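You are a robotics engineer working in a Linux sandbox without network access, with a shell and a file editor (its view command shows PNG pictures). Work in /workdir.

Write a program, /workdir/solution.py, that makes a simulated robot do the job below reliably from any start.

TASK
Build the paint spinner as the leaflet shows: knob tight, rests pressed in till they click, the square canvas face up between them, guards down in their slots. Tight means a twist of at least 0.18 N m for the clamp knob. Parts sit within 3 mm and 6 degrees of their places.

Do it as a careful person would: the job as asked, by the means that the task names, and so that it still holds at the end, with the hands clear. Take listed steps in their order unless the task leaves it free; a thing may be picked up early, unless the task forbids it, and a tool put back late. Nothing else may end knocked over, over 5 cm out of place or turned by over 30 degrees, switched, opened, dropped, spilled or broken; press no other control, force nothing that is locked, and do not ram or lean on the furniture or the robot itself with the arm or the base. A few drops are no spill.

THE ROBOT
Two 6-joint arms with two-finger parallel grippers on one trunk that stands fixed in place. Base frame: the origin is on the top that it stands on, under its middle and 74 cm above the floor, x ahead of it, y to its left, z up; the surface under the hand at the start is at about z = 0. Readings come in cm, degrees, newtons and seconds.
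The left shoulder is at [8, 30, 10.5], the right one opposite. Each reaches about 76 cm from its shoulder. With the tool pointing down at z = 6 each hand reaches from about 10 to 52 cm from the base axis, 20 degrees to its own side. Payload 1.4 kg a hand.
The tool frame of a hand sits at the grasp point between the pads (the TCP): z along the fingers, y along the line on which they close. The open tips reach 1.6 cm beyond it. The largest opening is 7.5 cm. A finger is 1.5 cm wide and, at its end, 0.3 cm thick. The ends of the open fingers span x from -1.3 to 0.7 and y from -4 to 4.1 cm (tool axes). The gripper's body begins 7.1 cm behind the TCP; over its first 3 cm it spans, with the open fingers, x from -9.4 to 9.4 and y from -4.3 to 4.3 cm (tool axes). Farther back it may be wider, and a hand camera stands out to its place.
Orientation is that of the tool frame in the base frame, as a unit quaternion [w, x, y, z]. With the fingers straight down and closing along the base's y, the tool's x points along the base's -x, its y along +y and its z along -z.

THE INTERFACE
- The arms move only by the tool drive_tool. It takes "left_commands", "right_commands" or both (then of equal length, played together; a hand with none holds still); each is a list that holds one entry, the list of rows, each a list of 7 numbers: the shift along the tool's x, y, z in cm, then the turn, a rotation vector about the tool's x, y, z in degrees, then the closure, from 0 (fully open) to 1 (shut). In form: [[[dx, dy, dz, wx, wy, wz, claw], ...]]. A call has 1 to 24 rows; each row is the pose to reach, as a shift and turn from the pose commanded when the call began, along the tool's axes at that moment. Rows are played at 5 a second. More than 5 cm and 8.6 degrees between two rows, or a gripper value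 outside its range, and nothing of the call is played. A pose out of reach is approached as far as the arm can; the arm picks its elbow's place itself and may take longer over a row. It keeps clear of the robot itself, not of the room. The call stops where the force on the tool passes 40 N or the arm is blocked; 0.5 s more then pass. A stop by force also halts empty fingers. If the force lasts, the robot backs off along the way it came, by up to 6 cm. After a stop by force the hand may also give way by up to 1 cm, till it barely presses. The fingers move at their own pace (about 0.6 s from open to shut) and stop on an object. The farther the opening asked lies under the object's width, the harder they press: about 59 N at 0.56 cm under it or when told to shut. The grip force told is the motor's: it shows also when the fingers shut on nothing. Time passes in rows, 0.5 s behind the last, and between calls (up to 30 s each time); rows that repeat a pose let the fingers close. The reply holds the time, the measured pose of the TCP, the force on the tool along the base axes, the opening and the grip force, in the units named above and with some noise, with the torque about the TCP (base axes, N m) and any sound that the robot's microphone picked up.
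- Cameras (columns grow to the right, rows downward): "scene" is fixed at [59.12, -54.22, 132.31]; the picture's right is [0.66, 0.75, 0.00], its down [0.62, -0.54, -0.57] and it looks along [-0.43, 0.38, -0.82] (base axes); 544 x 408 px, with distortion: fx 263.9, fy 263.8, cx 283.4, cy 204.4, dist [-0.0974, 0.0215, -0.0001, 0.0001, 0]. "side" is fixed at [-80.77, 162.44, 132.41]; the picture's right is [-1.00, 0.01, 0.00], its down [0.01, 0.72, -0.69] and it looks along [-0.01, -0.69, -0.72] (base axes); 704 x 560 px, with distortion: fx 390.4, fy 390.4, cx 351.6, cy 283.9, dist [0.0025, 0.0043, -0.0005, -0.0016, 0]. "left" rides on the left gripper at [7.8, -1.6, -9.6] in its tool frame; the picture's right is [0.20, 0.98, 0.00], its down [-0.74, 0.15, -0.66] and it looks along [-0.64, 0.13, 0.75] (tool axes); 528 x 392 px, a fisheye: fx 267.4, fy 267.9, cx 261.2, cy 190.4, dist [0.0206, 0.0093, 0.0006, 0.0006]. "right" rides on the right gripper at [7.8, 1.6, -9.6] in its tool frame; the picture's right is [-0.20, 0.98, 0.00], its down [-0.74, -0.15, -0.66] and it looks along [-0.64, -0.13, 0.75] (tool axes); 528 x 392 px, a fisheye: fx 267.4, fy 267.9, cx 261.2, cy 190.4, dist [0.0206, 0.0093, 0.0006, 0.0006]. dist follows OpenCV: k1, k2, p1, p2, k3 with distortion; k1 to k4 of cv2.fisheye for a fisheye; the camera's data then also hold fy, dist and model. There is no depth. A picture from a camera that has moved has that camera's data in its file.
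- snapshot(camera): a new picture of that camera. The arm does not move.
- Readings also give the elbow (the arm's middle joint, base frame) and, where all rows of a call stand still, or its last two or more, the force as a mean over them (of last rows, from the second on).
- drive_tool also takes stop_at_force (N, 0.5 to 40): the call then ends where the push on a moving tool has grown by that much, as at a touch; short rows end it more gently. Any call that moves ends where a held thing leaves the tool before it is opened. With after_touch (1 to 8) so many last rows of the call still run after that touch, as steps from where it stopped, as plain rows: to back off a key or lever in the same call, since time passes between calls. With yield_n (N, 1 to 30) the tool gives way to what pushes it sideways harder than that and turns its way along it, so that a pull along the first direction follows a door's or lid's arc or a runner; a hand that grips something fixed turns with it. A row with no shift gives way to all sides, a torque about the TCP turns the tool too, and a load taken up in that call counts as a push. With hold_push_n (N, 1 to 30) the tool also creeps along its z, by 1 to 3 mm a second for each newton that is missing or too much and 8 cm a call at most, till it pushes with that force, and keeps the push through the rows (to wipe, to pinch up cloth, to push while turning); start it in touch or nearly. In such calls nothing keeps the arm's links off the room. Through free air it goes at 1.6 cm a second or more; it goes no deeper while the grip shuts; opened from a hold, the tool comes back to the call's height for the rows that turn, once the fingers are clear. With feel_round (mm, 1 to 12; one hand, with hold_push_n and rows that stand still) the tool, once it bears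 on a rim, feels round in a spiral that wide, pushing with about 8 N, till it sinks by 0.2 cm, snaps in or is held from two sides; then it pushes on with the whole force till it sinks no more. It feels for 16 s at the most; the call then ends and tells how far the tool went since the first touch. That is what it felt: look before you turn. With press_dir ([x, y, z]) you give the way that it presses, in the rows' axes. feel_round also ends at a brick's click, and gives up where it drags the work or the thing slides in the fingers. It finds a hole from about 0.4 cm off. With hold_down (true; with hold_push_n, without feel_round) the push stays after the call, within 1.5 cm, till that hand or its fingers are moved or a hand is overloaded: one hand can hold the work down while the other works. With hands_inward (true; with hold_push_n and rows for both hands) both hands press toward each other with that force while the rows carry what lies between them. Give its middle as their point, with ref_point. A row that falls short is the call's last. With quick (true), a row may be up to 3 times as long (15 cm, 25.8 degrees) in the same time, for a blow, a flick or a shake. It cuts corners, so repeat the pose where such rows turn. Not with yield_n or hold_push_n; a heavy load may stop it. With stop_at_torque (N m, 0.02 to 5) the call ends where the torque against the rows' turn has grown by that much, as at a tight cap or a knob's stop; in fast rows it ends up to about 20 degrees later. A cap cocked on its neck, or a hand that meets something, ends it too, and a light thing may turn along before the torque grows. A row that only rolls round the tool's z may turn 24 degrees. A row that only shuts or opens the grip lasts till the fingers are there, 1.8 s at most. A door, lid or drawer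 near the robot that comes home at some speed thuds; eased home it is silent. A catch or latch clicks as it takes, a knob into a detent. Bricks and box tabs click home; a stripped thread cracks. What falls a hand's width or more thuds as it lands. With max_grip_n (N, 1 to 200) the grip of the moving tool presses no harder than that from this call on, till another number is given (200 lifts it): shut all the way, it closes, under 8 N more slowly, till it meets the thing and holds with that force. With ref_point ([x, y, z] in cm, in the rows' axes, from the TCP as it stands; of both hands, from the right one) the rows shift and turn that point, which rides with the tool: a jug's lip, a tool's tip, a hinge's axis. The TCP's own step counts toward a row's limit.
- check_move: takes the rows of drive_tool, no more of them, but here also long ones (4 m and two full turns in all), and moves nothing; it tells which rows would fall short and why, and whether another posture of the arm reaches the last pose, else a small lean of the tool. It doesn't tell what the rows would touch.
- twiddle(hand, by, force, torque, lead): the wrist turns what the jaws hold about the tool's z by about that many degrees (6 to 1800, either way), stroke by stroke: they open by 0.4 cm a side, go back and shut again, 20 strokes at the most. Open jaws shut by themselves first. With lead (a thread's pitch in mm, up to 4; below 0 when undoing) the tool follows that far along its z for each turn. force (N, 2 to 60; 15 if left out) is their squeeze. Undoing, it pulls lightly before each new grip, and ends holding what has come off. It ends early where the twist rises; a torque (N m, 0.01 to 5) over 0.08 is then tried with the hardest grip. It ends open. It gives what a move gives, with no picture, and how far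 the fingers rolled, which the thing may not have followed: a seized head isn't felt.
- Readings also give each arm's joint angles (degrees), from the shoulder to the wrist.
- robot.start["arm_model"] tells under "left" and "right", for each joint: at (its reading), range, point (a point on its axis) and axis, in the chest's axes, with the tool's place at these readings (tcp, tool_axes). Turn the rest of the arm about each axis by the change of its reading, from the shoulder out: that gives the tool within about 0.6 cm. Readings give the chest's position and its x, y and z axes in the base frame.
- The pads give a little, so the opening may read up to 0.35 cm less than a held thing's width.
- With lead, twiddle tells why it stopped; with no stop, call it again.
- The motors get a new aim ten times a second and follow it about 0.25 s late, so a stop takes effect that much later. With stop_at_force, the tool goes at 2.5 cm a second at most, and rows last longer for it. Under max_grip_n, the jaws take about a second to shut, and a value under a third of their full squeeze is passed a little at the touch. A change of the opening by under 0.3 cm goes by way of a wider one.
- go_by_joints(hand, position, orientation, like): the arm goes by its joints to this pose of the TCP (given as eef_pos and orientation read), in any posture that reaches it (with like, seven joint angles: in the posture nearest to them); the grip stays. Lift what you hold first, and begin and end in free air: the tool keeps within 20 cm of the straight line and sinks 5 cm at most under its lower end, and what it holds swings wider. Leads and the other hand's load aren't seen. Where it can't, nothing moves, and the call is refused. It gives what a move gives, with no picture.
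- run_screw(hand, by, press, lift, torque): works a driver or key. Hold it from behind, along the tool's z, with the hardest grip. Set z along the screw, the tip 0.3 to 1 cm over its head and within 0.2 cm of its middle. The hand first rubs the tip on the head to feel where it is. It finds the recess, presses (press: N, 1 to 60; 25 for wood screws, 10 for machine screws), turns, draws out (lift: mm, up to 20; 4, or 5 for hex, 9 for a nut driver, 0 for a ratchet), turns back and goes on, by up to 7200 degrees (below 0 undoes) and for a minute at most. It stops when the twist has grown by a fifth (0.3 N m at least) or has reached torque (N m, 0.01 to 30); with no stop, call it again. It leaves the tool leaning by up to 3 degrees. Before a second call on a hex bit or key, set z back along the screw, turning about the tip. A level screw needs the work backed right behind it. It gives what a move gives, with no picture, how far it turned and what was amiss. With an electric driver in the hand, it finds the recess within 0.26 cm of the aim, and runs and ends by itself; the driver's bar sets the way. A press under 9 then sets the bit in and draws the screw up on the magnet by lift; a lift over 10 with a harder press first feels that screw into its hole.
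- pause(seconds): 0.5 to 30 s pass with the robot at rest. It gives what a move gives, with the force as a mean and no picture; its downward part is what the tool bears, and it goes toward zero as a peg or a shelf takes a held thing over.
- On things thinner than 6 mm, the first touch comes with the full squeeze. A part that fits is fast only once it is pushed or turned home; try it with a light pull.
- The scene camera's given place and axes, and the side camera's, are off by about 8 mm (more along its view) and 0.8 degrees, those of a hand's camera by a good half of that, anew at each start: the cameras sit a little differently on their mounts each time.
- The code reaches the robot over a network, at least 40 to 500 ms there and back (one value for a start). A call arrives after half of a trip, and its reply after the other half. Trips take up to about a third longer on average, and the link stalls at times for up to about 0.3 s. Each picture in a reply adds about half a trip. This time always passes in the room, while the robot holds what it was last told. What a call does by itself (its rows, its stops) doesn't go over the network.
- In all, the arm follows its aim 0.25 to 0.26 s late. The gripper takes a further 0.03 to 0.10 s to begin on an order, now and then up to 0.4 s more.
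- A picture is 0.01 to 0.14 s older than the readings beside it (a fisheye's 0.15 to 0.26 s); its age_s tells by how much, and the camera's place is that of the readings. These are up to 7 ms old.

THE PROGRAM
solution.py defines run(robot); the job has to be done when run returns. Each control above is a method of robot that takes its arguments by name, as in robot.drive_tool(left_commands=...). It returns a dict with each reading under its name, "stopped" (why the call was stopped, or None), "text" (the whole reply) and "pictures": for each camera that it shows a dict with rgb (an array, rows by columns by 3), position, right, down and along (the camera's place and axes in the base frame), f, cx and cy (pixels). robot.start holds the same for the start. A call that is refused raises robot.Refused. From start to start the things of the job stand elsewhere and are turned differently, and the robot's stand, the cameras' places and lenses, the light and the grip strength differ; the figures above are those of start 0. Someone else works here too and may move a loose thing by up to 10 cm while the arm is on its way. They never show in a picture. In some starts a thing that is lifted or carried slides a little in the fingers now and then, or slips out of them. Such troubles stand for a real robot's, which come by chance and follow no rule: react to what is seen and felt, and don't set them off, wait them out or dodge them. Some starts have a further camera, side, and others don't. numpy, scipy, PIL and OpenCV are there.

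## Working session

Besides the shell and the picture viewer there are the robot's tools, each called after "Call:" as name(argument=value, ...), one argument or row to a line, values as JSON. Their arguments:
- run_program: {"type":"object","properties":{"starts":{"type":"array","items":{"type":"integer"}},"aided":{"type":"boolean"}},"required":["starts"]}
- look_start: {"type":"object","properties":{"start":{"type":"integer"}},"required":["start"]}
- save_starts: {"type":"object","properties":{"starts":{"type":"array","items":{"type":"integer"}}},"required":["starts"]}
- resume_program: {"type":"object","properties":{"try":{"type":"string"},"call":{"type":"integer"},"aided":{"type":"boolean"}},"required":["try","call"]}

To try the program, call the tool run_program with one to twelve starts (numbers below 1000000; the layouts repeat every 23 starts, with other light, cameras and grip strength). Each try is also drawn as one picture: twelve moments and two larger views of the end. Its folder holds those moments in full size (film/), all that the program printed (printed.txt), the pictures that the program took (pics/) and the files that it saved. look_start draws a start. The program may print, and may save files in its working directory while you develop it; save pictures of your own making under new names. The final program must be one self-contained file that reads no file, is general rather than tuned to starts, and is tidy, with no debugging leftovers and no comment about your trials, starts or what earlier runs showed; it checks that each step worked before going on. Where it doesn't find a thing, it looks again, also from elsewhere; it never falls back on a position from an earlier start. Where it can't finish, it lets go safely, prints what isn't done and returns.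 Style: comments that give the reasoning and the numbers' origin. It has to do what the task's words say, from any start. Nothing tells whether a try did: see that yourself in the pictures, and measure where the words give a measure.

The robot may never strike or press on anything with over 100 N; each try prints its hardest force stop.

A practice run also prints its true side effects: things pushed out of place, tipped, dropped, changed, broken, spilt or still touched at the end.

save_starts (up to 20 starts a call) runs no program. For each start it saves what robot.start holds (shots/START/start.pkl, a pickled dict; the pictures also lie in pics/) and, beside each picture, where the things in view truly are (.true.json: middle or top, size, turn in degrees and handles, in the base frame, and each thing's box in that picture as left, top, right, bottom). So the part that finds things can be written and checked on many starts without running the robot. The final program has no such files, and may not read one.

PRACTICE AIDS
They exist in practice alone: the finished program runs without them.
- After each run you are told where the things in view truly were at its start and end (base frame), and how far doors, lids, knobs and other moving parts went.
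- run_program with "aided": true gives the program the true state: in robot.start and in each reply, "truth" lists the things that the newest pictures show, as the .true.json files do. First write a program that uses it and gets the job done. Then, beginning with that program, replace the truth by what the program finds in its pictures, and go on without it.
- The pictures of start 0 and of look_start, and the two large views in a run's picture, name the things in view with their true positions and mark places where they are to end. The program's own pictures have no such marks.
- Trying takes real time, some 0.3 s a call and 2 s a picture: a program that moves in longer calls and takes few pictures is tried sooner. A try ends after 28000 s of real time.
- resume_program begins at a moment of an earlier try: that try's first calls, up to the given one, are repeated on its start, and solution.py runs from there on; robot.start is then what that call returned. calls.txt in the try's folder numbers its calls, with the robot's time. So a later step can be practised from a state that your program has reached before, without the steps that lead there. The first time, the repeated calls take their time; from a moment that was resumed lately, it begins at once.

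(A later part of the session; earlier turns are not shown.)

```bash
cd /workdir/dev; cat src/20_arm.py
```

```text
# ------------------------------------------------------------------ an arm

# What is wrong with an arm's readings, as one vector: six joint offsets, a shift of each
# link (the first moves the whole arm) and the shift and turn of the camera on its mount.
# The spreads follow the task's figures: 2 to 6 degrees at the hand, 4 mm at the camera.
OFFSETS, LINK_ERRORS, MOUNT_ERROR = slice(0, 6), slice(6, 24), slice(24, 30)
ERROR_SPREAD = np.r_[0.4, 0.4, 0.6, 3, 2.5, 3, 0.9, 0.9, 0.25, [0.12] * 15, 0.45, 0.3, 0.45, [0.3] * 3]
# How far each joint trails its command by friction, in the direction that it last went.
FRICTION = np.array([0.1, 0.18, 0.15, 0.42, 0.45, 0.45])
# How far each joint gives way, in degrees to the N m, from its readings while the hand pushes.
GIVE = np.array([0.25, 0.26, 0.25, 2.1, 2.1, 2.1])
FULL_OPEN = 7.5
NO_LOAD = np.zeros((0, 4))
# The scene camera's mast stands on a round foot between the shoulders and leans back.
MAST = [Solid(shift(5 * UP), [5.5, 5.5, 5], True),
        Solid.spanning([-3.5, -3.5, 0], [3.5, 3.5, 90], shift(5 * UP) @ turn(1, -18))]


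def camera_mount(hand):
    """The hand camera in the tool frame, as the task gives it (right, down, along)."""
    s = SIDE[hand]
    pose = shift([7.82, -1.62 * s, -9.6])
    axes = [[0.2029 * s, -0.7388, -0.6427], [0.9792, 0.153 * s, 0.1332 * s], [0, -0.6564, 0.7544]]
    pose[:3, :3] = Rotation.from_matrix(axes).as_matrix()
    return pose


class Arm:
    """Moves one arm by true poses: its readings are corrected by `errors`."""

    def __init__(self, robot, hand, solids):
        self.robot, self.hand, self.solids = robot, hand, solids
        self.other, self.parked, self.coarse, self.caution = None, None, [None], 0.0
        self.errors = np.zeros(len(ERROR_SPREAD))
        self.colour_cast = np.zeros(2)
        self.foot = LINKS[0] * [1, 0, 0] + [0, SHOULDER_Y * SIDE[hand], 0]
        self.load = NO_LOAD
        self.is_busy = self.heard_click = False
        self.opening = FULL_OPEN
        self.take_readings(robot.start)
        self.read_mount = inverse(chain(hand, self.q)[-1]) @ pose_of_picture(robot.start["pictures"][hand])
        self.forget_command()

    # Readings and model

    def take_readings(self, reply):
        self.reply = reply
        a, s = reply[self.hand + "_joint angles"], -SIDE[self.hand]
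        rough = np.array([s * a[0], a[1], a[3], a[4], s * (a[5] - 90), s * a[6]])
        # The angles come rounded to 0.1 degree; the finer position makes up for that.
        tip = np.array(reply[self.hand + "_eef_pos"])
        self.q = solve(lambda q: np.r_[(q - rough) / 0.03, (chain(self.hand, q)[-1][:3, 3] - tip) / 0.01],
                       rough, 1)[0]
        self.width = reply[self.hand + "_grip_width"]
        self.force = np.array(reply.get(self.hand + "_mean force", reply[self.hand + "_wrist_force"]))
        self.torque = np.array(reply[self.hand + "_wrist_torque"])
        self.heard_click |= "snap" in reply["text"] or "click" in reply["text"]

    def frames(self, q, errors=None):
        e = self.errors if errors is None else errors
        return chain(self.hand, q + e[OFFSETS] + sag(q), e[LINK_ERRORS].reshape(6, 3))

    def tool(self, q=None):
        return self.frames(self.q if q is None else q)[-1]

    def mount(self, errors=None):
        return camera_mount(self.hand) @ twist((self.errors if errors is None else errors)[MOUNT_ERROR])

    def joints_for(self, pose):
        """The readings at which the tool truly has this pose."""
        back = shift(-self.errors[LINK_ERRORS][:3])
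        wanted = joints_of(self.hand, back @ pose)
        q = wanted - self.errors[OFFSETS] - sag(wanted)
        return q + wanted - joints_of(self.hand, back @ self.tool(q))

    @property
    def down(self):
        """Straight down, in the axes of the next call's rows."""
        return (-chain(self.hand, self.command)[-1][2, :3]).tolist()

    def jacobian(self, q, point=(0, 0, 0)):
        """How a point of the tool moves, in cm for a degree of each joint."""
        here = place(self.tool(q), np.array(point))
        return (place(self.tool(q + 0.01 * np.eye(6)), np.array(point)) - here).T / 0.01

    # Keeping clear

    def balls(self, q, opening=None, load=None, as_read=False):
        """Centres and radii of balls that cover upper arm and forearm (12), the fifth joint's motor,
        which stands out 10 cm in front of the wrist (2), then hand and load."""
        f = chain(self.hand, q) if as_read else self.frames(q)
        held = np.vstack([hand_balls(self.hand, max(self.width, self.opening) if opening is None else opening),
                          self.load if load is None else load])
        upper = np.outer(np.linspace(0.2, 1, 5), LINKS[2])
        fore = np.c_[np.linspace(0, 24.5, 7), np.zeros(7), np.full(7, 6.0)]
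        motor = np.array([[4, 0, -3.5], [7.3, 0, -7.4]])
        centres = np.concatenate([place(f[1], upper), place(f[2], fore), place(f[3], motor),
                                  place(f[6], held[:, :3])], -2)
        return centres, np.r_[4, 3.6, 3.6, 4.2, 5.5, 5.2, 4.6, 3.6, 3.4, 3.4, 3.8, 4.6, 4, 4.4, held[:, 3]]

    def trunk(self, q):
        """Foot, shoulder, its motor and upper arm as boxes, fitted to where the robot keeps clear of itself."""
        f = chain(self.hand, q)
        return [Solid(shift(self.foot), [1.65, 9.1, 4.3]), Solid(f[0] @ shift([-1.5, 0, -2.5]), [3.9, 2.2, 6.5]),
                Solid(f[1], [2.8, 2.7, 2.8]), Solid(f[1] @ shift(13 * UP), [2.4, 1.5, 15])]

    def leeway(self, q, opening, other_q):
        """How far the hand is from where the robot, going by its readings, refuses to come nearer to
        itself. Against the robot's own shapes the large balls are 1 cm too large."""
        centres, radii = self.balls(q, opening, NO_LOAD, as_read=True)
        centres, radii = centres[..., 11:, :], (radii - (radii > 1.4))[11:]
        middle = centres.reshape(-1, 3).mean(0)
        extent = norm(centres - middle).max() + 10
        kept_off = [(solid, margin) for solids, margin in ((self.other.trunk(other_q), 2.7), (MAST, 1.8))
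                    for solid in solids if solid.distance(middle) < extent] + [(solid, 2.2) for solid in self.trunk(q)]
        gaps = [(solid.distance(centres) - radii).min(-1) - margin for solid, margin in kept_off]
        return np.min(gaps, 0) - self.caution

    def clearance(self, q, opening=None, load=None, ignore=(), other_q=None):
        """The least distance to the room, the parts and the robot, with the other arm at `other_q` or where it is.
        The ball at the shoulder never gets far enough to meet a part."""
        is_in_reach, q = room_in_joints(q) > 0.7, np.nan_to_num(q)
        other_q = self.other.q if other_q is None else other_q
        centres, radii = self.balls(q, opening, load)
        gaps = self.leeway(q, opening, other_q)
        middle = centres[..., 12:, :].reshape(-1, 3).mean(0)
        extent = (norm(centres - middle) + radii)[centres[..., 2] - radii < 20].max(initial=0)
        for name, solid in self.solids.items():
            is_near = solid.half.max() > 15 or solid.distance(middle) < extent + 5
            if is_near and not name.startswith(tuple(ignore)):
                gaps = np.minimum(gaps, (solid.distance(centres) - radii)[..., 1:].min(-1))
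        if "other arm" not in ignore:
            gaps = np.minimum(gaps, self.other.gap_to(centres, radii, other_q) - 0.8)
        # With the wrist over the shoulder's axis, the robot may swing the whole arm round.
        wrist = place(turn(2, -q[..., 0]), chain(self.hand, q)[5][..., None, :3, 3] - self.foot)
        return np.where(is_in_reach & (wrist[..., 0, 0] > 10), gaps, -99)

    def gap_to(self, centres, radii, q=None):
        """The distance from this arm, taken as fewer and larger balls, to the other arm's balls."""
        q = self.q if q is None else q
        if self.coarse[0] is not q:
            own, sizes = self.balls(q)
            kept = []
            for i in np.argsort(-sizes):
                if np.all(norm(own[i] - own[kept]) + sizes[i] > np.maximum(sizes[kept], 1.0) + 0.5):
                    kept.append(i)
            self.coarse = q, own[kept], np.maximum(sizes[kept], 1.0) + 0.5
        _, own, sizes = self.coarse
        gaps = cdist(centres.reshape(-1, 3), own) - sizes
        return (gaps.min(1).reshape(centres.shape[:-1]) - radii).min(-1)

    def hides(self, eye, points):
        """Whether this arm is in the way between the other hand's camera and each point."""
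        centres, radii = self.balls(self.q, self.width, NO_LOAD)
        offsets = centres - eye
        ahead, away = unit(points - eye) @ np.swapaxes(offsets, -1, -2), norm(offsets)[..., None, :]
        along = np.clip(ahead, 0, norm(points - eye)[..., None] - 0.3)
        return (away ** 2 - 2 * along * ahead + along ** 2 < (radii + 0.3) ** 2).any(-1) & (away.min(-1) > 3)

    def find_way(self, goal, opening, margin, attempts=70):
        """Corners of a free way in joint space, from two trees grown toward each other, or None.
        Close to either end the way may be as near to things as that end is."""
        ends = np.array([self.aim, goal])
        end_tips = self.tool(ends)[:, :3, 3]
        end_gaps = np.array([self.clearance(np.clip(self.aim, Q_MIN + 1, Q_MAX - 1)) - 0.4,
                             self.clearance(goal, opening) - 0.15])

        def free(a, b):
            q = np.clip(np.linspace(a, b, int(np.abs(b - a).max() / 2.5) + 3), Q_MIN + 1, Q_MAX - 1)
            away = norm(self.tool(q)[:, None, :3, 3] - end_tips)
            gaps = self.clearance(q)
            if opening is not None:
                gaps = np.where(away[:, 0] < away[:, 1], gaps, self.clearance(q, opening))
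            return np.all(gaps >= np.minimum(margin, (end_gaps + 0.2 * away).min(1)))

        rng = np.random.default_rng(attempts)
        trees = [[[ends[0]]], [[ends[1]]]]
        if free(*ends):
            return list(ends)
        for attempt in range(attempts):
            via = ends[0] + rng.uniform(-0.1, 1.1) * (ends[1] - ends[0])
            via += rng.normal([0, -8, -4, -10, 0, 0], np.array([5, 8, 8, 12, 10, 15]) * (1 + attempt % 100 / 20))
            if attempt % 4 == 3:
                via = ends[attempt // 4 % 2] + rng.normal([0, -2, -3, -2, 0, 0], 4)
            via = np.clip(via, Q_MIN + 2, Q_MAX - 2)
            found = []
            for tree in trees:
                nearest = min(tree, key=lambda branch: norm(branch[-1] - via))
                for branch in [tree[0]] + [nearest] * (nearest is not tree[0]):
                    if free(branch[-1], via):
                        tree.append(branch + [via])
                        found.append(branch)
                        break
            if len(found) == 2:
                return found[0] + [via] + found[1][::-1]
        return None

    # Moving

    def send(self, commands, openings=None, **options):
        """Plays joint commands as rows. Returns whether a stop that `options` ask for ended them."""
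        openings = np.broadcast_to(self.opening if openings is None else openings, len(commands))
        path = np.vstack([self.command, np.clip(commands, Q_MIN + 0.1, Q_MAX - 0.1)])
        counts = np.ceil(self.rows_needed(path, 4.7, 8.2) / (3 if "quick" in options else 1) + 1e-9).astype(int)
        commands = np.vstack([np.linspace(a, b, count + 1)[1:] for a, b, count in zip(path, path[1:], counts)])
        openings = np.repeat(openings, counts)
        # Twenty rows of 8 degrees stay under the half turn that a rotation vector can hold.
        for first in range(0, len(commands), 20):
            part = commands[first:first + 20]
            stopped = self.drive(**self.rows(part, openings[first:first + 20]), **options)
            if stopped:
                if "left the tool" in stopped:
                    raise Lost(stopped)
                if not options.keys() & {"stop_at_force", "stop_at_torque", "feel_round"}:
                    raise Trouble(stopped)
                return True
            if "out of reach" in self.reply["text"]:
                self.forget_command()
                if "would meet" in self.reply["text"]:
                    self.back_off()
                    raise OutOfReach(f"the {self.hand} arm would meet the robot")
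                # A command that only lies a little beyond a joint's stop does no harm.
                if np.abs(commands[-1] - self.q).max() > 6:
                    raise OutOfReach(f"the {self.hand} arm falls short of a pose")
        if "hold_push_n" in options:
            self.forget_command(-self.force)
        return False

    def drive(self, **arguments):
        """One call of drive_tool. Returns why it was stopped, which sets both arms' commands to their readings."""
        try:
            reply = self.robot.drive_tool(**arguments)
        except self.robot.Refused as refusal:
            self.forget_command()
            raise Trouble(f"a move is refused: {refusal}") from refusal
        for arm in (self, self.other):
            arm.take_readings(reply)
            if reply["stopped"]:
                arm.forget_command()
        return reply["stopped"]

    def back_off(self):
        """At the limit that the robot keeps to itself it refuses most moves, so the hand steps right away from it."""
        q = self.joints_for(shift(unit(grid([-1, 0, 1], [-1, 0, 1], [0.3, 1]))) @ self.tool())
        step = q[(self.leeway(np.nan_to_num(q), None, self.other.q) + 0.5 * self.clearance(q)).argmax()] - self.q
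        self.drive(**self.rows(self.command + np.outer([1, 1], np.nan_to_num(step)), [self.opening] * 2))
        self.forget_command()

    def rows(self, commands, openings):
        """Joint commands as an argument for drive_tool. The last one becomes the present command."""
        poses = inverse(chain(self.hand, self.command)[-1]) @ chain(self.hand, commands)[-1]
        claws = np.clip(1 - np.array(openings) / FULL_OPEN, 0, 1)
        self.command, self.opening = commands[-1], float(openings[-1])
        return {self.hand + "_commands": [[[*untwist(pose).tolist(), float(claw)] for pose, claw in zip(poses, claws)]]}

    def rows_needed(self, path, step, angle):
        """For each leg of a path, how many rows of `step` cm and `angle` degrees it is long."""
        poses = chain(self.hand, path)[-1]
        moves = inverse(poses[:-1]) @ poses[1:]
        angles = np.degrees(Rotation.from_matrix(moves[:, :3, :3]).magnitude())
        return np.maximum(norm(moves[:, :3, 3]) / step, angles / angle)

    def forget_command(self, push=0 * UP):
        """Where the robot has changed the command by itself, it is known only from the readings and the hand's push."""
        self.aim, self.last_way = self.q, np.zeros(6)
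        self.command = self.q + self.pushing(push)

    def accept_position(self):
        """In free air only friction parts the command from the readings, so later moves can start from those."""
        self.aim, self.command = self.q, self.q + FRICTION * self.last_way

    def pushing(self, force):
        """What to add to the joints' commands for the fingertips to push with this force."""
        return GIVE * np.degrees(force @ self.jacobian(self.aim, UP)) / 100

    def follow(self, path, rest=0, openings=None, **options):
        """Goes through joint angles, leading each joint by its friction so that it keeps up."""
        if np.isnan(path).any():
            raise OutOfReach(f"a move leaves the {self.hand} arm's reach")
        commands = []
        for q in path:
            self.last_way = np.clip(self.last_way + (q - self.aim) / 0.08, -1, 1)
            self.aim = q
            commands.append(q + FRICTION * self.last_way)
        return self.send(np.array(commands + commands[-1:] * rest), openings, **options)

    def paced(self, path, step):
        """Rows along a finely sampled path, at most `step` cm or 7 degrees each, eased at both ends."""
        rows = np.maximum(self.rows_needed(path, step, min(6.8, 4 * step)), np.abs(np.diff(path, axis=0)).max(1) / 10)
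        done = np.r_[0, np.cumsum(rows + 1e-9)]
        pace = np.r_[0.35, 0.7, np.ones(max(0, int(np.ceil(done[-1] - 2)))), 0.65, 0.3]
        at = np.cumsum(pace) / pace.sum() * done[-1]
        return np.stack([np.interp(at, done, joint) for joint in path.T], -1)

    def travel(self, goal, opening=None, rest=0, then=(), requests=2):
        """Goes to joint angles by a free way. The other arm is asked to fold up if it is near
        them or near the postures to follow, or if no roomy way works at once."""
        if np.isnan(goal).any():
            raise OutOfReach(f"a pose is out of the {self.hand} arm's reach")
        if self.other.gap_to(*self.balls(np.array([goal, *then]))).min() < 3:
            self.other.park(requests - 1)
        for margin, attempts in ((2.5, 60), (2.5, 70), (1.2, 150), (0.4, 400)):
            self.accept_position()
            way = self.find_way(goal, opening, margin, attempts)
            try:
                if way:
                    return self.pass_along(way, opening, rest)
            except OutOfReach:
                self.caution += 0.4
            self.other.park(requests - 1)
        raise OutOfReach(f"there is no free way for the {self.hand} arm")

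    def pass_along(self, way, opening, rest):
        """Slower with a load, so that it keeps its seat. The fingers open or shut where they have most room."""
        path = np.vstack([np.linspace(a, b, 30) for a, b in zip(way, way[1:])])
        rows = self.paced(path, 2.8 if len(self.load) else 4.0)
        if opening is not None:
            room = self.clearance(rows, tuple(np.linspace(self.width, opening, 5).round(1))).clip(max=2)
            room = ndimage.minimum_filter1d(room, 4, origin=-2)
            opening = np.where(np.arange(len(rows) + rest) < room.argmax(), self.opening, opening)
        self.follow(rows, rest, opening)
        self.accept_position()

    def park(self, requests=1):
        """Folds the arm up, unless it holds something."""
        if requests >= 0 and not self.is_busy and not len(self.load) and np.abs(self.aim - self.parked).max() > 3:
            self.travel(self.parked, requests=requests)

    def straight(self, pose, step=1.0, rest=0, opening=None, **options):
        """Takes the tool to a pose along a line."""
        start = self.tool(self.aim)
        path = self.joints_for(np.array([between(start, pose, s) for s in np.linspace(0, 1, 13)]))
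        # With the elbow nearly straight, the first poses may have no solution although the arm is there.
        unsolved = np.isnan(path).any(1).argmin()
        path[:unsolved] = np.linspace(self.aim, path[unsolved], unsolved + 1)[:-1]
        if room_in_joints(path).min() < -3:
            raise OutOfReach(f"a straight move leaves the {self.hand} arm's reach")
        return self.follow(self.paced(path, step), rest, opening, **options)

    def settle(self, pose, point):
        """Brings a point of the tool over where it would be at `pose`, going by the readings.
        The three big joints stick and jump by a millimetre, so the wrist does the last 4 mm."""
        for _ in range(3):
            miss = place(pose, point) - place(self.tool(), point)
            if norm(miss[:2]) < 0.1 and abs(miss[2]) < 0.3:
                break
            jac, step = self.jacobian(self.q, point), np.zeros(6)
            if norm(miss[:2]) > 0.4 or abs(miss[2]) > 0.3:
                step[:3] = np.linalg.solve(jac[:, :3], miss)
            else:
                use = jac[:2, 3:5]
                step[3:5] = np.linalg.solve(use.T @ use + 0.004 * np.eye(2), use.T @ miss[:2])
                step[np.abs(step) * norm(jac[:2].T) < 0.03] = 0
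            self.accept_position()
            self.follow(np.linspace(self.q, self.q + step, 4)[1:], 2)
        self.accept_position()

    def ease(self):
        """Takes the push off the hand, so that it does not jump when the fingers open."""
        self.aim, self.last_way = self.q, np.zeros(6)
        self.follow([self.q], 1)

    def retreat(self, distance, rise=0.0):
        """Draws the hand back along its fingers, and upward, as far as reach and room allow."""
        shares = np.linspace(0, 1, 9)[:, None] * UP
        tools = shift(rise * shares) @ self.tool(self.aim) @ shift(-distance * shares)
        gaps = self.clearance(self.joints_for(tools), self.opening)
        gaps -= min(gaps[0], 0.3)
        last = np.flatnonzero((gaps >= 0) & (np.minimum.accumulate(gaps) > -0.6))[-1]
        if last:
            with contextlib.suppress(OutOfReach):
                self.straight(tools[last], 0.8, 2)
        self.accept_position()

    def grip(self, opening, force=200):
        self.send(np.array([self.command] * 2), opening, max_grip_n=force)
        return self.width

    def look(self):
        """A picture from this hand. It is 0.2 s old, about the age of the last readings, so its
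        joint angles are taken as the mean of those and the ones that come with it."""
        picture = self.robot.snapshot(camera=self.hand)["pictures"][self.hand]
        q = joints_of(self.hand, pose_of_picture(picture) @ inverse(self.read_mount))
        return self.view_of(picture, (q + self.q) / 2 if np.abs(q - self.q).max() < 0.5 else q)

    def view_of(self, picture, q):
        return View(picture, self, q)
```

```bash
cd /workdir/dev; cat src/70_build.py | head -330
```

```text
# ---------------------------------------------------------------- building

class Builder(Hands):
    """The leaflet's steps."""

    def steps(self):
        bearing, spacer = BEARING.size[2], SPACER.size[2]
        on_pin = [("lower bearing", BEARING, SEAT_Z), ("spacer", SPACER, SEAT_Z + bearing),
                  ("upper bearing", BEARING, SEAT_Z + bearing + spacer), ("hub", HUB, HUB_Z)]
        return ([(name, functools.partial(self.plan_round, kind, z, PIN_TOP), self.insert) for name, kind, z in on_pin]
                + [("black arm", self.plan_black_arm, self.insert), ("orange arm", self.plan_orange_arm, self.insert),
                   # The knob slips 6 mm over the stud before its thread takes.
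                   ("knob", functools.partial(self.plan_round, KNOB, STUD_TOP - 0.6, STUD_TOP), self.screw_on)]
                + [(f"rest {n}", self.plan_rest, self.press_in) for n in (1, 2, 3, 4)]
                + [("canvas", self.plan_canvas, self.lay_canvas)]
                + [(f"guard {n}", self.plan_guard, self.slot_in) for n in (1, 2, 3, 4)])

    def install(self, plan, finish):
        """One step: takes a part, puts it in and looks whether it sits right. After a mishap it begins anew."""
        troubles, before = ["it does not stay in its place"], len(self.built(*KINDS))
        for _ in range(12):
            hold = None
            try:
                hold = plan()
                note('==', hold.thing.name, hold.arm.hand, hold.cost, hold.taking[:3, 2], hold.taking[:3, 3], hold.opening, hold.seat and rel(self, hold.goal))
                self.reach_for(hold)
                if not (hold.seat and hold.seat.is_final):
                    # The pictures at hand would go on showing the part where it was.
                    self.views = []
                if not hold.seat:
                    self.drag(hold)
                    continue
                self.take(hold)
                self.carry(hold)
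                (finish if hold.seat.is_final else self.set_down)(hold)
                self.let_go(hold)
                self.free_helper()
                if hold.seat.is_final:
                    self.confirm(hold)
            except MISHAPS as trouble:
                note('TROUBLE', repr(trouble), '' if isinstance(trouble, Trouble) else _tb.format_exc())
                print(f"Setback: {str(trouble).split(';')[0]}.")
                with contextlib.suppress(*MISHAPS):
                    self.recover(hold, trouble)
                troubles.append(str(trouble))
                if not hold and troubles.count(str(trouble)) > 3:
                    break
            if len(self.built(*KINDS)) > before:
                return
        raise Trouble(troubles[-1])

    def recover(self, hold, trouble):
        """Empties the hands, draws them back, and looks at what has become of the part."""
        self.free_helper()
        if not hold:
            return
        arm, is_lost = hold.arm, isinstance(trouble, Lost)
        if len(arm.load) and not is_lost:
            try:
                self.put_back(hold)
            except Trouble:
                is_lost = True
                with contextlib.suppress(Trouble):
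                    self.check_grip(hold)
                    arm.straight(shift(-hold.pose[2, 3] * UP) @ arm.tool(arm.aim), 0.5, 1, stop_at_force=8)
        arm.load, last_held = NO_LOAD, arm.tool()[:3, 3]
        # A part may slip from a good grasp too, so that counts only half against it.
        hold.thing.bad_grasps += [hold.source @ hold.taking] * (1 if is_lost else 2)
        hold.thing.is_sure &= isinstance(trouble, OutOfReach)
        with contextlib.suppress(Trouble):
            arm.grip(min(hold.opening, arm.width + 1))
            arm.retreat(APPROACH.get(hold.kind, 3.0) + 0.5)
            arm.retreat(0, max(5, hold.kind.size[2]))
        if is_lost:
            self.look_for(hold, last_held)

    def look_for(self, hold, last_seen):
        """Finds a lost part again. Till then it may stand anywhere,
        so the hands go no lower than its top or than they are."""
        lowest = min((centres[:, 2] - radii)[14:].min() for centres, radii in (arm.balls(arm.q) for arm in self.arms))
        top = np.clip(lowest, 1, hold.kind.size[2] + TRAY_Z)
        self.solids["unseen"] = Solid.spanning([14, -200, 0], [200, 200, top])
        self.solids["old place"] = Solid(hold.thing.pose @ shift(hold.kind.middle), hold.kind.size / 2)
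        self.put(hold.thing, None)
        try:
            self.look_again(np.array([hold.source[:3, 3], last_seen]))
        finally:
            del self.solids["unseen"], self.solids["old place"]
        for thing in self.loose(hold.kind):
            if norm((thing.pose - hold.source)[:3, 3]) < 1:
                thing.bad_grasps = hold.thing.bad_grasps

    def confirm(self, hold):
        """A part counts as built in when the cameras find it in its place. If they don't at once, they look
        from elsewhere, and at last all round."""
        thing = hold.thing
        thing.is_built_in = True
        views = self.look_at_base(hold.arm)
        for least in (0.45, 0.35, 0.25):
            self.sight_cross(views, self.arms)
            home = thing.pose
            pose, score = self.fit_built(thing, home, views, self.arms)
            note('confirm', thing.name, score, rel(self, pose), tell(thing.kind))
            # The smaller a part, the less its outline tells of its tilt.
            # A canvas caught on a pin slants by 3 degrees or more.
            is_level = tilt(pose) < (2.7 if thing.kind is CANVAS else 3 + 25 / thing.kind.size.max())
            # Little of the spacer shows, whereas one arm may pass for the other.
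            enough = {SPACER: least - 0.15, BLACK_ARM: 0.55, ORANGE_ARM: 0.55}.get(thing.kind, least)
            if score > enough and norm((pose - home)[:3, 3]) < 0.7 and is_level:
                return
            if least > 0.3:
                views = [self.anchored(view) for view in self.look_closely(thing, 2)]
        if score > 0.55:
            # It is plainly seen to sit wrong, so it is to be taken anew from there.
            thing.is_built_in, thing.is_sure = False, True
            return self.put(thing, pose)
        self.look_for(hold, thing.middle)
        for found in self.loose(thing.kind):
            found.is_built_in = norm(found.middle - thing.middle) < 0.6

    def plan_way(self, thing, seat, may_go_direct=True):
        """A hold that brings a thing into its seat or, where there is none, one that makes way for that."""
        plans = {"direct": lambda: may_go_direct and self.plan_hold(thing, seat), "drag": lambda: self.plan_drag(thing),
                 "move": lambda: self.plan_move(thing, seat.frame @ seat.places[seat.costs.argmin()])}
        fair = (6 if thing.kind.is_round else 12) + 3 * sum(way != "direct" for way in thing.tried)
        fair_move = fair + tilt(thing.pose) / 10
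        # How near to itself the robot goes is known to half a cm. Asking for too much only makes it stop short,
        # and then that way is tried with more caution.
        for caution, way, bearable in ((0.3, "direct", fair), (-0.1, "direct", fair), (0.3, "move", fair_move),
                                       (-0.1, "move", fair_move), (0.3, "drag", 9), (-0.2, "drag", 12),
                                       (-0.5, "direct", 99), (-0.5, "move", 99), (-0.5, "drag", 99)):
            self.left.caution = self.right.caution = caution + 0.5 * thing.tried.count(way)
            hold = plans[way]()
            if hold and hold.cost < bearable:
                thing.is_sure = way == "direct"
                thing.tried.append(way)
                return hold
        # It may lie otherwise than was thought, or another of its kind may lie better.
        thing.is_sure, thing.score, thing.tried = False, 0, []
        raise Trouble(f"no hand can take the {thing.kind.name}")

    def room_for(self, thing, poses):
        """How far a thing would be from all others at each of these poses."""
        balls = thing.kind.balls()
        return (self.gap_at(place(poses, balls[:, :3]), thing, "bench", "tray") - balls[:, 3]).min(-1)

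    def plan_move(self, thing, like):
        """A hold that lays a thing on a free spot where it can be taken anew: an arm before the robot and turned
        `like` a given pose, a round part in the tray. The bench stops the hand from turning a part that lies on its
        side by more than 70 degrees, but let go at a slant of up to 30 it rights itself. Or else it is left lying,
        with its top toward the robot."""
        if thing.kind.is_round:
            slants = [slant for slant in (-110, -90, -30, -20, 0, 20, 30, 90, 110) if abs(slant) < tilt(thing.pose) + 12]
            spots = np.vstack([place(self.base, grid([-5, 5], [-5, 5], [TRAY_Z])), grid([22], [-12, -4, 4, 12], [0])])
            spot, yaw, slant = grid(range(len(spots)), range(0, 360, 30), slants).astype(int).T
            places = thing.kind.resting(spots[spot], yaw, slant)
            costs = np.abs(slant) / 18 + 1.5 * places[:, 0, 2] * (np.abs(slant) > 45) + (spot > 3)
        else:
            x, y, yaw = grid([17, 21, 25], range(-24, 13, 6), range(0, 360, 30)).T
            places = upright(np.c_[x, y, 0 * x], yaw)
            costs = np.abs(wrap(yaw - heading(like[:3, 0]), 180)) / 20
        gaps = self.room_for(thing, places)
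        costs, is_free = costs + 3 * ramp(gaps, 4, 1.4), gaps > 1.4
        seat = Seat(self, None, inverse(self.base) @ places[is_free], 1, costs[is_free], False)
        if len(seat.places):
            usual, makeshift = self.plan_hold(thing, seat), self.plan_hold(thing, seat, is_makeshift=True)
            return makeshift if not usual or makeshift and makeshift.cost + 2 < usual.cost else usual

    def plan_drag(self, thing):
        """A hold without a seat, for a part that the fingers cannot get round: it is to be drawn 6 cm away from its
        neighbours and the robot's feet. One that lies on its side would roll, unless that is along its axis."""
        kind, draw, feet = thing.kind, self.rng.uniform, [arm.foot for arm in self.arms]
        if tilt(thing.pose) > 55:
            above = thing.middle + np.outer(np.arange(0, 5, 0.05), UP)
            tip = above[self.solids[thing.name].distance(above) < 0.4][-1]
        elif kind.pins:
            return None
        else:
            bores = place(thing.pose, grid([0] if kind.is_round else [-HOLE_AT, HOLE_AT], [0], kind.size[2:]))
            tip = bores[cdist(bores, feet).min(1).argmax()] + 0.3 * UP
        ways = place(turn(2, np.arange(0, 360, 15)), [6, 0, 0])
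        gaps = self.room_for(thing, shift(ways * np.linspace(0.2, 1, 5)[:, None, None]) @ thing.pose)
        way = ways[(gaps.clip(max=2.5).mean(0) + 2 * gaps.min(0).clip(max=0.5)
                    + cdist(tip + ways, feet).min(1).clip(max=14) + 0.4 * np.abs(ways @ thing.pose[:3, 2])).argmax()]
        # Flat tips slide off. With the hand leant, their front corner is lowest and hooks into the part's bore.
        yaws = draw(-180, 180, 3000)
        tools = shift(tip) @ hand_down(yaws, draw(12, 60, 3000), yaws + draw(-50, 50, 3000)) @ shift([-0.45, 0, -1.55])
        drawn = [shift(step) @ tools for step in (way / 4, way / 2, way, way + 3 * UP)]
        series = np.stack([tools, tools @ shift(-3 * UP), *drawn], 1)
        bluntness = 1 + tools[:, 2, :3] @ unit(np.array([1, 0, 2]))
        costs = np.array([self.strain(arm, series, 0.1, [thing.name]) + 16 * bluntness for arm in self.arms])
        i, j = np.unravel_index(costs.argmin(), costs.shape)
        grasp = [0] + [inverse(thing.pose) @ tools[j]] * 3
        return Hold(self.arms[i], thing, thing.pose, grasp, 0.1, way, None, None, costs[i, j])

    # Bearings, spacer, hub and arms

    def plan_round(self, kind, z, top):
        return self.plan_way(self.find(kind), Seat(self, None, shift(z * UP) @ symmetries(kind), top - z))

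    def plan_black_arm(self):
        """It may lie at any turn, so one is chosen at which the orange arm is easy to lay across it."""
        black, orange = self.find(BLACK_ARM), self.find(ORANGE_ARM)
        places = upright(ARM_Z * UP, np.arange(0, 360, 15))
        holds = [self.plan_hold(orange, Seat(self, None, spot @ turn(2, [90, 270]), 2)) for spot in places[:12]]
        costs = [hold.cost if hold else 8 for hold in holds]
        return self.plan_way(black, Seat(self, None, places, STUD_TOP - ARM_Z, costs * 2))

    def plan_orange_arm(self):
        depth = STUD_TOP - ARM_Z - MOUTH[ORANGE_ARM]
        seat = Seat(self, self.built(BLACK_ARM)[0], upright(ARM_Z * UP, [90, 270]), depth)
        return self.plan_way(self.find(ORANGE_ARM), seat)

    # The knob

    @staticmethod
    def can_turn_knob(arm, q):
        is_free = room_in_joints(q) > 3
        if is_free.any():
            gaps = arm.clearance(q[is_free], 4.4, NO_LOAD, ("hub", "black", "orange", "knob", "other arm"))
            is_free[is_free] = gaps > 0.7
        return is_free

    def knob_stroke(self, arm, knob, holdings):
        """The longest clockwise turn of the knob that the arm can make with any of these grips, as tool poses."""
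        tools = knob @ turn(2, np.arange(355, -180, -5))[None] @ holdings[:, None]
        q = arm.joints_for(tools)
        is_free = self.can_turn_knob(arm, q)
        strokes = [(i, first, min(first + 34, run.stop)) for i, row in enumerate(is_free)
                   for (run,) in ndimage.find_objects(ndimage.label(row)[0]) for first in range(run.start, run.stop)]
        i, first, last = max(strokes, key=lambda s: s[2] - s[1] - np.ptp(q[s[0], s[1]:s[2], :5], axis=0).sum() / 40
                             - np.abs(q[s[0], s[1]:s[2], 5]).max() / 40)
        return tools[i, first:last]

    def block_cross(self, arm, sweep):
        """The hub spins freely, so the free hand's shut fingers go down between two arms of the cross.
        It leans far out, to stay clear of the other arm in all the postures of `sweep`."""
        draw, count = self.rng.uniform, 4000
        around = draw(-180, 180, count)
        tips = place(self.base @ turn(2, around), [7, 0, ARM_Z + 0.45])
        inward = heading(self.base[:3, 3] - tips)
        leant = hand_down(draw(-180, 180, count), draw(30, 75, count), inward + draw(-50, 50, count))
        tools = shift(tips) @ leant @ shift(-0.7 * UP)
        series = np.stack([tools, tools @ shift(-2 * UP), tools @ shift(-5 * UP)], 1)
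        q = arm.joints_for(series)
        good = np.flatnonzero(room_in_joints(q).min(1) > 3)[:400]
        gaps = arm.clearance(q[good], 0.1, ignore=["other arm"]).min(1)
        good, gaps = good[gaps > 0.6], gaps[gaps > 0.6]
        if not len(good):
            raise Trouble("the free hand cannot reach the cross")
        own, own_radii = arm.balls(q[good][:, ::2], 0.1)
        apart = np.min([arm.other.gap_to(own, own_radii, posture) for posture in sweep], (0, 2))
        best = (np.minimum(gaps, 1.5) + np.minimum(apart, 3) - np.abs(q[good, 0] - arm.q).max(1) / 300).argmax()
        note('block', len(good), gaps[best], apart[best], q[good[best], 0])
        arm.travel(q[good[best], 2], 0.1, 2)
        arm.is_busy = True
        arm.straight(tools[good[best]], 1.2, 2)
        arm.settle(tools[good[best]], UP)

    def free_helper(self):
        """The hand that has kept the cross still lets go of it."""
        for arm in self.arms:
            if arm.is_busy:
                arm.is_busy = False
                if arm.width > 1:
                    arm.ease()
                    arm.grip(4.2)
                arm.retreat(4.5)

    def screw_on(self, hold):
        """Runs the knob down its 6.4 turns, stroke by stroke, and then twists it tight. Until it clamps the arms,
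        only the friction of a 12 N push (8 mm too deep) keeps the hub from turning along."""
        self.insert(hold)
        arm, knob = hold.arm, upright(hold.pose[:3, 3])
        first = knob @ turn(2, -np.arange(0, 170, 5)) @ inverse(knob) @ arm.tool(arm.aim)
        first = first[:max(2, np.minimum.accumulate(self.can_turn_knob(arm, arm.joints_for(first))).sum())]
        stroke = self.knob_stroke(arm, knob, side_grasps(KNOB, range(-12, 37, 6))[1])
        note('stroke', len(first), len(stroke), stroke[0][:3, 2], arm.joints_for(stroke[[0, -1]]))
        sweep = arm.joints_for(np.vstack([first[::3], stroke[::3], stroke[-1:]]))
        self.block_cross(arm.other, sweep)
        arm.load, turned, overdue, is_down = NO_LOAD, 0, 3200, False
        while turned < 7000:
            if turned > overdue and not arm.reply["stopped"]:
                # The cross must have got past the other hand.
                overdue += 900
                self.free_helper()
                self.sight_cross(self.look_at_base(arm), self.arms)
                self.block_cross(arm.other, sweep)
            tools = shift(-min(PITCH * turned / 360, 0.8) * UP) @ (stroke if turned else first)
            if turned:
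                self.regrip_knob(arm, tools)
            rows = arm.joints_for(shift(-0.8 * UP) @ tools)
            turned += 5 * (len(tools) - 1)
            if is_down:
                # Friction puts the torque reading out by 0.1 N m, and part of the twist is lost under
                # the knob, so it is taken to 0.4 N m for the 0.18 that are asked.
                for row in rows[1:]:
                    arm.follow([row], 1, 0)
                    note(' twist', sense(arm), tell(KNOB, BLACK_ARM, HUB))
                    if abs(arm.torque[2]) > 0.4:
                        return arm.ease()
                is_down = abs(arm.torque[2]) > 0.15
            else:
                # Near the end the strokes are slower, so that the stop does not come too late.
                stride = 3 if turned < 1900 else 2
                is_down = arm.follow(np.vstack([rows[1::stride], rows[-1]]), 0, 0, stop_at_torque=0.15, quick=True)
            note(' turned', turned, arm.tool()[2, 3], sense(arm), tell(KNOB, BLACK_ARM, HUB))
        raise Trouble("the knob does not come tight")

    def regrip_knob(self, arm, tools):
        """Takes the push off, opens, rolls back along a stroke and shuts again."""
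        if arm.reply["stopped"]:
            arm.grip(4.4)
            arm.retreat(2.5)
        else:
            arm.follow([arm.joints_for(shift(0.8 * UP) @ arm.tool(arm.aim))] * 3, 0, [0, 0, 4.4])
        back = arm.joints_for(tools[::-1])
        back = back[np.abs(back[:, 5] - arm.aim[5]).argmin():]
        rows = np.vstack([back[1::3], back[-1], back[-1], back[-1]])
        arm.follow(rows, 0, np.r_[np.full(len(rows) - 1, 4.4), 0], quick=True, max_grip_n=30)

    def turn_cross(self, angle):
        """Turns the finished cross by its knob."""
        if not angle:
            return
        holdings = (symmetries(KNOB)[:, None] @ side_grasps(KNOB, range(-12, 37, 6))[1]).reshape(-1, 1, 4, 4)
        arc = turn(2, np.linspace(0, angle, int(abs(angle) / 7) + 3))
        back, orange = shift(-3 * UP), self.built(ORANGE_ARM)[0]
```

```bash
cd /workdir/dev; cat src/70_build.py | tail -n +331
```

```text
        def knob():
            return upright([*orange.pose[:2, 3], KNOB_Z])

        costs = []
        for arm in self.arms:
            start, end = knob() @ holdings, knob() @ arc[-1] @ holdings
            costs.append(self.strain(arm, np.hstack([start, start @ back]), 4.8)
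                         + self.strain(arm, np.hstack([knob() @ arc[::4] @ holdings, end, end @ back]), 4.8,
                                       ("black", "orange", "rest")))
        i, j = np.unravel_index(np.argmin(costs), np.shape(costs))
        if np.isinf(costs[i][j]):
            if abs(angle) < 30:
                raise Trouble("no hand can turn the cross")
            return self.turn_cross(angle / 2) or self.turn_cross(angle / 2)
        arm, goal = self.arms[i], heading(orange.pose[:3, 0]) + angle
        self.grip_cross(arm, lambda: knob() @ holdings[j, 0], 15)
        # The cross may have coasted on since it was last seen.
        angles = np.linspace(0, angle + np.clip(wrap(goal - angle - heading(orange.pose[:3, 0])), -25, 25), 30)
        path = arm.joints_for(knob() @ turn(2, angles) @ holdings[j, 0])
        is_free = np.minimum.accumulate(self.can_turn_knob(arm, path) | (np.abs(angles / angle - 0.5) <= 0.5))
        arm.follow(arm.paced(np.vstack([path[0], path[is_free]]), 2), 1)
        self.spin(angles[is_free][-1])
        self.free_helper()

    def grip_cross(self, arm, tool, force):
        """Grips the cross at the pose that the function `tool` gives, after a last look at how it stands."""
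        planned = tool()

        def way_in():
            q = arm.joints_for(tool() @ shift(np.outer([-3, -1.5, 0], UP)))
            has_moved = norm((tool() - planned)[:3, 3]) > 1.5
            if has_moved or arm.clearance(q, 4.8, ignore=["clutter", "other arm"]).min() < -0.4:
                raise Trouble("the cross does not stand as it did")
            return q

        arm.travel(way_in()[0], 4.8, 3, way_in())
        self.sight_cross(self.look_at_base(arm), self.arms)
        way_in()
        arm.is_busy = True
        arm.straight(tool(), 0.7, 2)
        arm.settle(tool(), UP)
        if not 2.2 < arm.grip(0, force) < 3.4:
            raise Trouble(f"the fingers shut to {arm.width} cm on the cross")
        note('cross gripped', arm.hand, sense(arm), tell(ORANGE_ARM))

    # The rests

    def has_rest(self, pose):
        return any(norm(rest.pose[:3, 3] - pose[:3, 3]) < 2 for rest in self.built(REST))

    def steadying(self, number):
        """Tool poses that grip the cross at its hole of this number: by the rest there, or by the arm's end."""
        hole = self.holes()[number][2]
        sides = upright((0.1 if self.has_rest(hole) else -1.4) * UP, [[0], [180]])
        return (hole @ sides @ side_grasps(REST, range(-36, 49, 6))[1]).reshape(-1, 4, 4)

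    def plan_rest(self):
        """The cross spins at a touch, and the hub tips by 15 degrees on its bearings if one end is pushed down.
        So the cross is turned till one hand can hold the end opposite a free hole for the other."""
        rest, options, tried = self.find(REST), [], []
        for angle in range(-180, 180, 15):
            self.spin(angle)
            for helper, (number, (_, _, hole)) in itertools.product(self.arms, enumerate(self.holes())):
                away = hole[:3, 0] @ unit(hole[:3, 3] - helper.foot)
                if away > 0.2 and not self.has_rest(hole):
                    tools = self.steadying(number ^ 1)[:, None]
                    costs = self.strain(helper, tools @ shift(np.outer([0, -1.5, -3], UP)), 4.8) + 3 * tools[:, 0, 2, 2]
                    cost = costs.min() - 2 * away + bool(angle) + abs(angle) / 200 + norm(rest.middle - helper.other.foot) / 8
                    options.append((cost, angle, number, costs.argmin(), helper))
            self.spin(-angle)
        for cost, angle, number, grasp, helper in sorted(options, key=lambda option: option[0]):
            if cost + 0.5 >= min([np.inf] + [option[0] for option in tried]):
                break
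            self.spin(angle)
            present, helper.q, helper.is_busy = helper.q, helper.joints_for(self.steadying(number ^ 1)[grasp]), True
            hold = self.plan_hold(rest, self.rest_seat(number), [helper.other])
            helper.q, helper.is_busy = present, False
            self.spin(-angle)
            if hold:
                tried.append((cost + hold.cost, angle, number, grasp, hold))
        if not tried:
            return self.plan_way(rest, self.rest_seat(0), False)
        cost, angle, number, grasp, hold = min(tried, key=lambda option: option[0])
        note('steady', len(tried), cost, angle, number, grasp)
        self.turn_cross(angle)
        self.grip_cross(hold.arm.other, lambda: self.steadying(number ^ 1)[grasp], 50)
        return self.plan_hold(rest, hold.seat, [hold.arm]) or hold

    def rest_seat(self, number):
        carrier, end, _ = self.holes()[number]
        return Seat(self, carrier, turn(2, end) @ shift([HOLE_AT, 0, KNOB_Z]) @ symmetries(REST), -MOUTH[REST])

    def bear_down(self, force, has_sunk=False):
        """Both hands push straight down with this force, at the same time."""
        rows = {}
        for arm in self.arms:
            arm.aim = arm.q if has_sunk else arm.aim
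            goal = arm.aim + FRICTION * arm.last_way + arm.pushing(-force * UP)
            rows.update(arm.rows(np.linspace(arm.command, goal, 5)[[1, 2, 3, 4, 4, 4]], [0] * 6))
        self.right.drive(**rows)
        note('bear', force, *[(sense(arm), (arm.tool() - arm.tool(arm.aim))[:3, 3]) for arm in self.arms], tell(ORANGE_ARM, REST))

    def sight_peg(self, hold):
        """One camera cannot tell how far from it the rest is, except while the peg stands on the arm:
        then it is where its line of sight meets the arm's top. Returns the level way of that line."""
        carrier, view = hold.seat.carrier, hold.arm.look()
        self.sight_held(hold, [view])
        seen, score = self.fit_built(carrier, carrier.pose, [view], [hold.arm, hold.solid])
        eye, peg, middle = place(inverse(seen), np.array([view.eye, place(hold.pose, hold.mouth), place(hold.pose, REST.middle)]))
        peg += (middle - eye) * (carrier.kind.size[2] - peg[2]) / (middle - eye)[2]
        error = place(carrier.pose, peg) - place(hold.pose, hold.mouth)
        note('peg', score, peg, error, tell(carrier.kind, REST))
        if score > 0.3 and norm(error) < 1.5:
            hold.in_tool = inverse(hold.arm.tool()) @ shift(error) @ hold.pose
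        return unit((hold.pose[:3, 3] - view.eye) * [1, 1, 0])

    def press_in(self, hold):
        """Feels the peg into its hole and presses till it clicks, while the other hand balances the cross.
        Feeling makes up for 2.5 mm. If the peg misses again and again, it is aimed short or long."""
        arm = hold.arm
        self.hover(hold)
        arm.heard_click = False
        for aside in (0, 0, 0.3, -0.3, 0, 0.45, -0.45, 0, 0):
            self.slide(hold, hold.seat.depth - 0.1)
            self.bear_down(7)
            is_in = arm.heard_click or self.feel(hold, 8) or arm.reply["stopped"]
            for force in (11, 17, 23) if is_in else ():
                self.bear_down(force, True)
                if arm.heard_click:
                    return self.bear_down(0, True)
            self.check_grip(hold)
            self.bear_down(5)
            ahead = self.sight_peg(hold)
            self.bear_down(0)
            arm.straight(shift(UP) @ arm.tool(arm.aim), 0.5, 2)
            arm.accept_position()
            hold.in_tool = inverse(arm.tool()) @ shift(aside * ahead) @ hold.pose
            self.bring(hold, hold.seat.depth + 0.55)
        raise Trouble("the rest does not click")

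    # Canvas and guards

    def plan_canvas(self):
        """The canvas is held by an edge with a nearly level hand, so the cross is turned to suit that hand."""
        canvas, options = self.find(CANVAS), []
        seat = Seat(self, self.built(ORANGE_ARM)[0], shift(CANVAS_Z * UP) @ symmetries(CANVAS), 1.2)
        for angle in [0] if norm((canvas.pose - self.base)[:2, 3]) < BASE_HALF else range(-40, 50, 10):
            self.spin(angle)
            hold = self.plan_hold(canvas, seat)
            options.append((hold.cost + 0.3 * bool(angle) if hold else np.inf, angle))
            self.spin(-angle)
        note('canvas', options)
        self.turn_cross(min(options)[1])
        hold = self.plan_hold(canvas, seat)
        if not hold:
            raise Trouble("no hand can take the canvas")
        return hold

    def lay_canvas(self, hold):
        """The far edge goes down between the pins first. Then the hand sinks as it opens, and the canvas lies flat."""
        arm = hold.arm
        self.hover(hold)
        self.slide(hold, -0.15)
        raised = place(hold.pose, hold.holding[:3, 3])[2] - hold.holding[2, 3] - CANVAS_Z
        arm.grip(hold.width + 0.5)
        arm.straight(shift(-max(raised, 0.05) * UP) @ arm.tool(arm.aim), 0.25, 1)

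    def plan_guard(self):
        """The wrists' stops leave few ways into the far slots, and guards in the stand or in other slots bar some.
        So the whole series of moves is searched, best first. A guard may go on from one slot to another,
        by another grip or the other hand."""
        self.find(GUARD)
        guards = [thing for thing in self.things if thing.kind is GUARD]
        slots = turn(2, [0, 90, 180, 270]) @ upright([SLOT_AT, 0, TRAY_Z], 90)
        places = np.array([*self.base @ slots, *(guard.pose for guard in guards)])
        start = tuple(int(np.argmax(norm((places - guard.pose)[:, :3, 3]) < 1.5)) for guard in guards)

        def arrange(state):
            for guard, number in zip(guards, state):
                guard.is_built_in = number < 4
                self.put(guard, places[number])

        queue, seen, first_moves = [(0, start, 0, None)], set(), {}
        while queue:
            cost, state, _, first = heapq.heappop(queue)
            first_moves.setdefault(sum(number < 4 for number in state), first)
            if max(state) < 4:
                break
            if frozenset(state) not in seen:
                seen.add(frozenset(state))
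                arrange(state)
                for i, slot in itertools.product(range(len(guards)), set(range(4)) - set(state)):
                    then = state[:i] + (slot,) + state[i + 1:]
                    seat = Seat(self, None, slots[slot] @ symmetries(GUARD), POST_TOP - TRAY_Z)
                    hold = frozenset(then) not in seen and self.plan_hold(guards[i], seat)
                    if hold:
                        heapq.heappush(queue, (cost + hold.cost + (3 if state[i] < 4 else -5), then, len(seen), first or hold))
        arrange(start)
        note('guards', start, state, len(seen))
        if len(first_moves) == 1:
            raise Trouble("no hand can bring a guard to a free slot")
        return first_moves[max(first_moves)]

    def slot_in(self, hold):
        """Lowers a guard by stages. If one end bore on its post, a long push would not end by force:
        the wrist would give way and the guard would swing down between the posts."""
        arm, depth = hold.arm, hold.seat.depth
        for attempt in range(6):
            self.hover(hold, 0.55)
            for deep in (0.6, 1.4, 3, depth - 0.2):
                if deep < 2:
                    self.slide(hold, depth - deep)
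                else:
                    known = hold.in_tool, hold.in_camera
                    self.aim(hold)
                    corners = place(inverse(hold.goal) @ hold.pose, GUARD_CORNERS)
                    if tilt(hold.pose) > 3.5 or np.abs(corners[:, 1]).max() > 0.75:
                        break
                    if abs(corners[:, 0].mean()) > 0.7:
                        # The slots leave no room for that, so the fit has taken a wrong edge.
                        hold.in_tool, hold.in_camera = known
                    arm.straight(hold.tool_at(depth - deep), 0.5, 2)
                if not self.has_followed(hold, 0.25 + 0.1 * deep):
                    break
            else:
                return self.set_down(hold)
            arm.straight(shift((deep + 2) * UP) @ arm.tool(arm.aim), 0.7, 2)
            arm.accept_position()
            self.post_watcher(hold, attempt % 2)
        raise Trouble("the guard does not go into its slots")


def run(robot):
    builder = Builder(robot)
    steps = builder.steps()
    try:
        builder.survey()
        while steps:
            builder.install(*steps[0][1:])
            checkpoint('done ' + steps[0][0], builder)
            steps.pop(0)
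        print("The spinner is built.")
    except MISHAPS as trouble:
        print(f"Stopped: {trouble}. Not done: {', '.join(name for name, *_ in steps)}.")
    for arm in sorted(builder.arms, key=lambda arm: -arm.tool()[2, 3]):
        try:
            arm.park()
        except MISHAPS as trouble:
            print(f"The {arm.hand} arm is not parked: {trouble}.")
```

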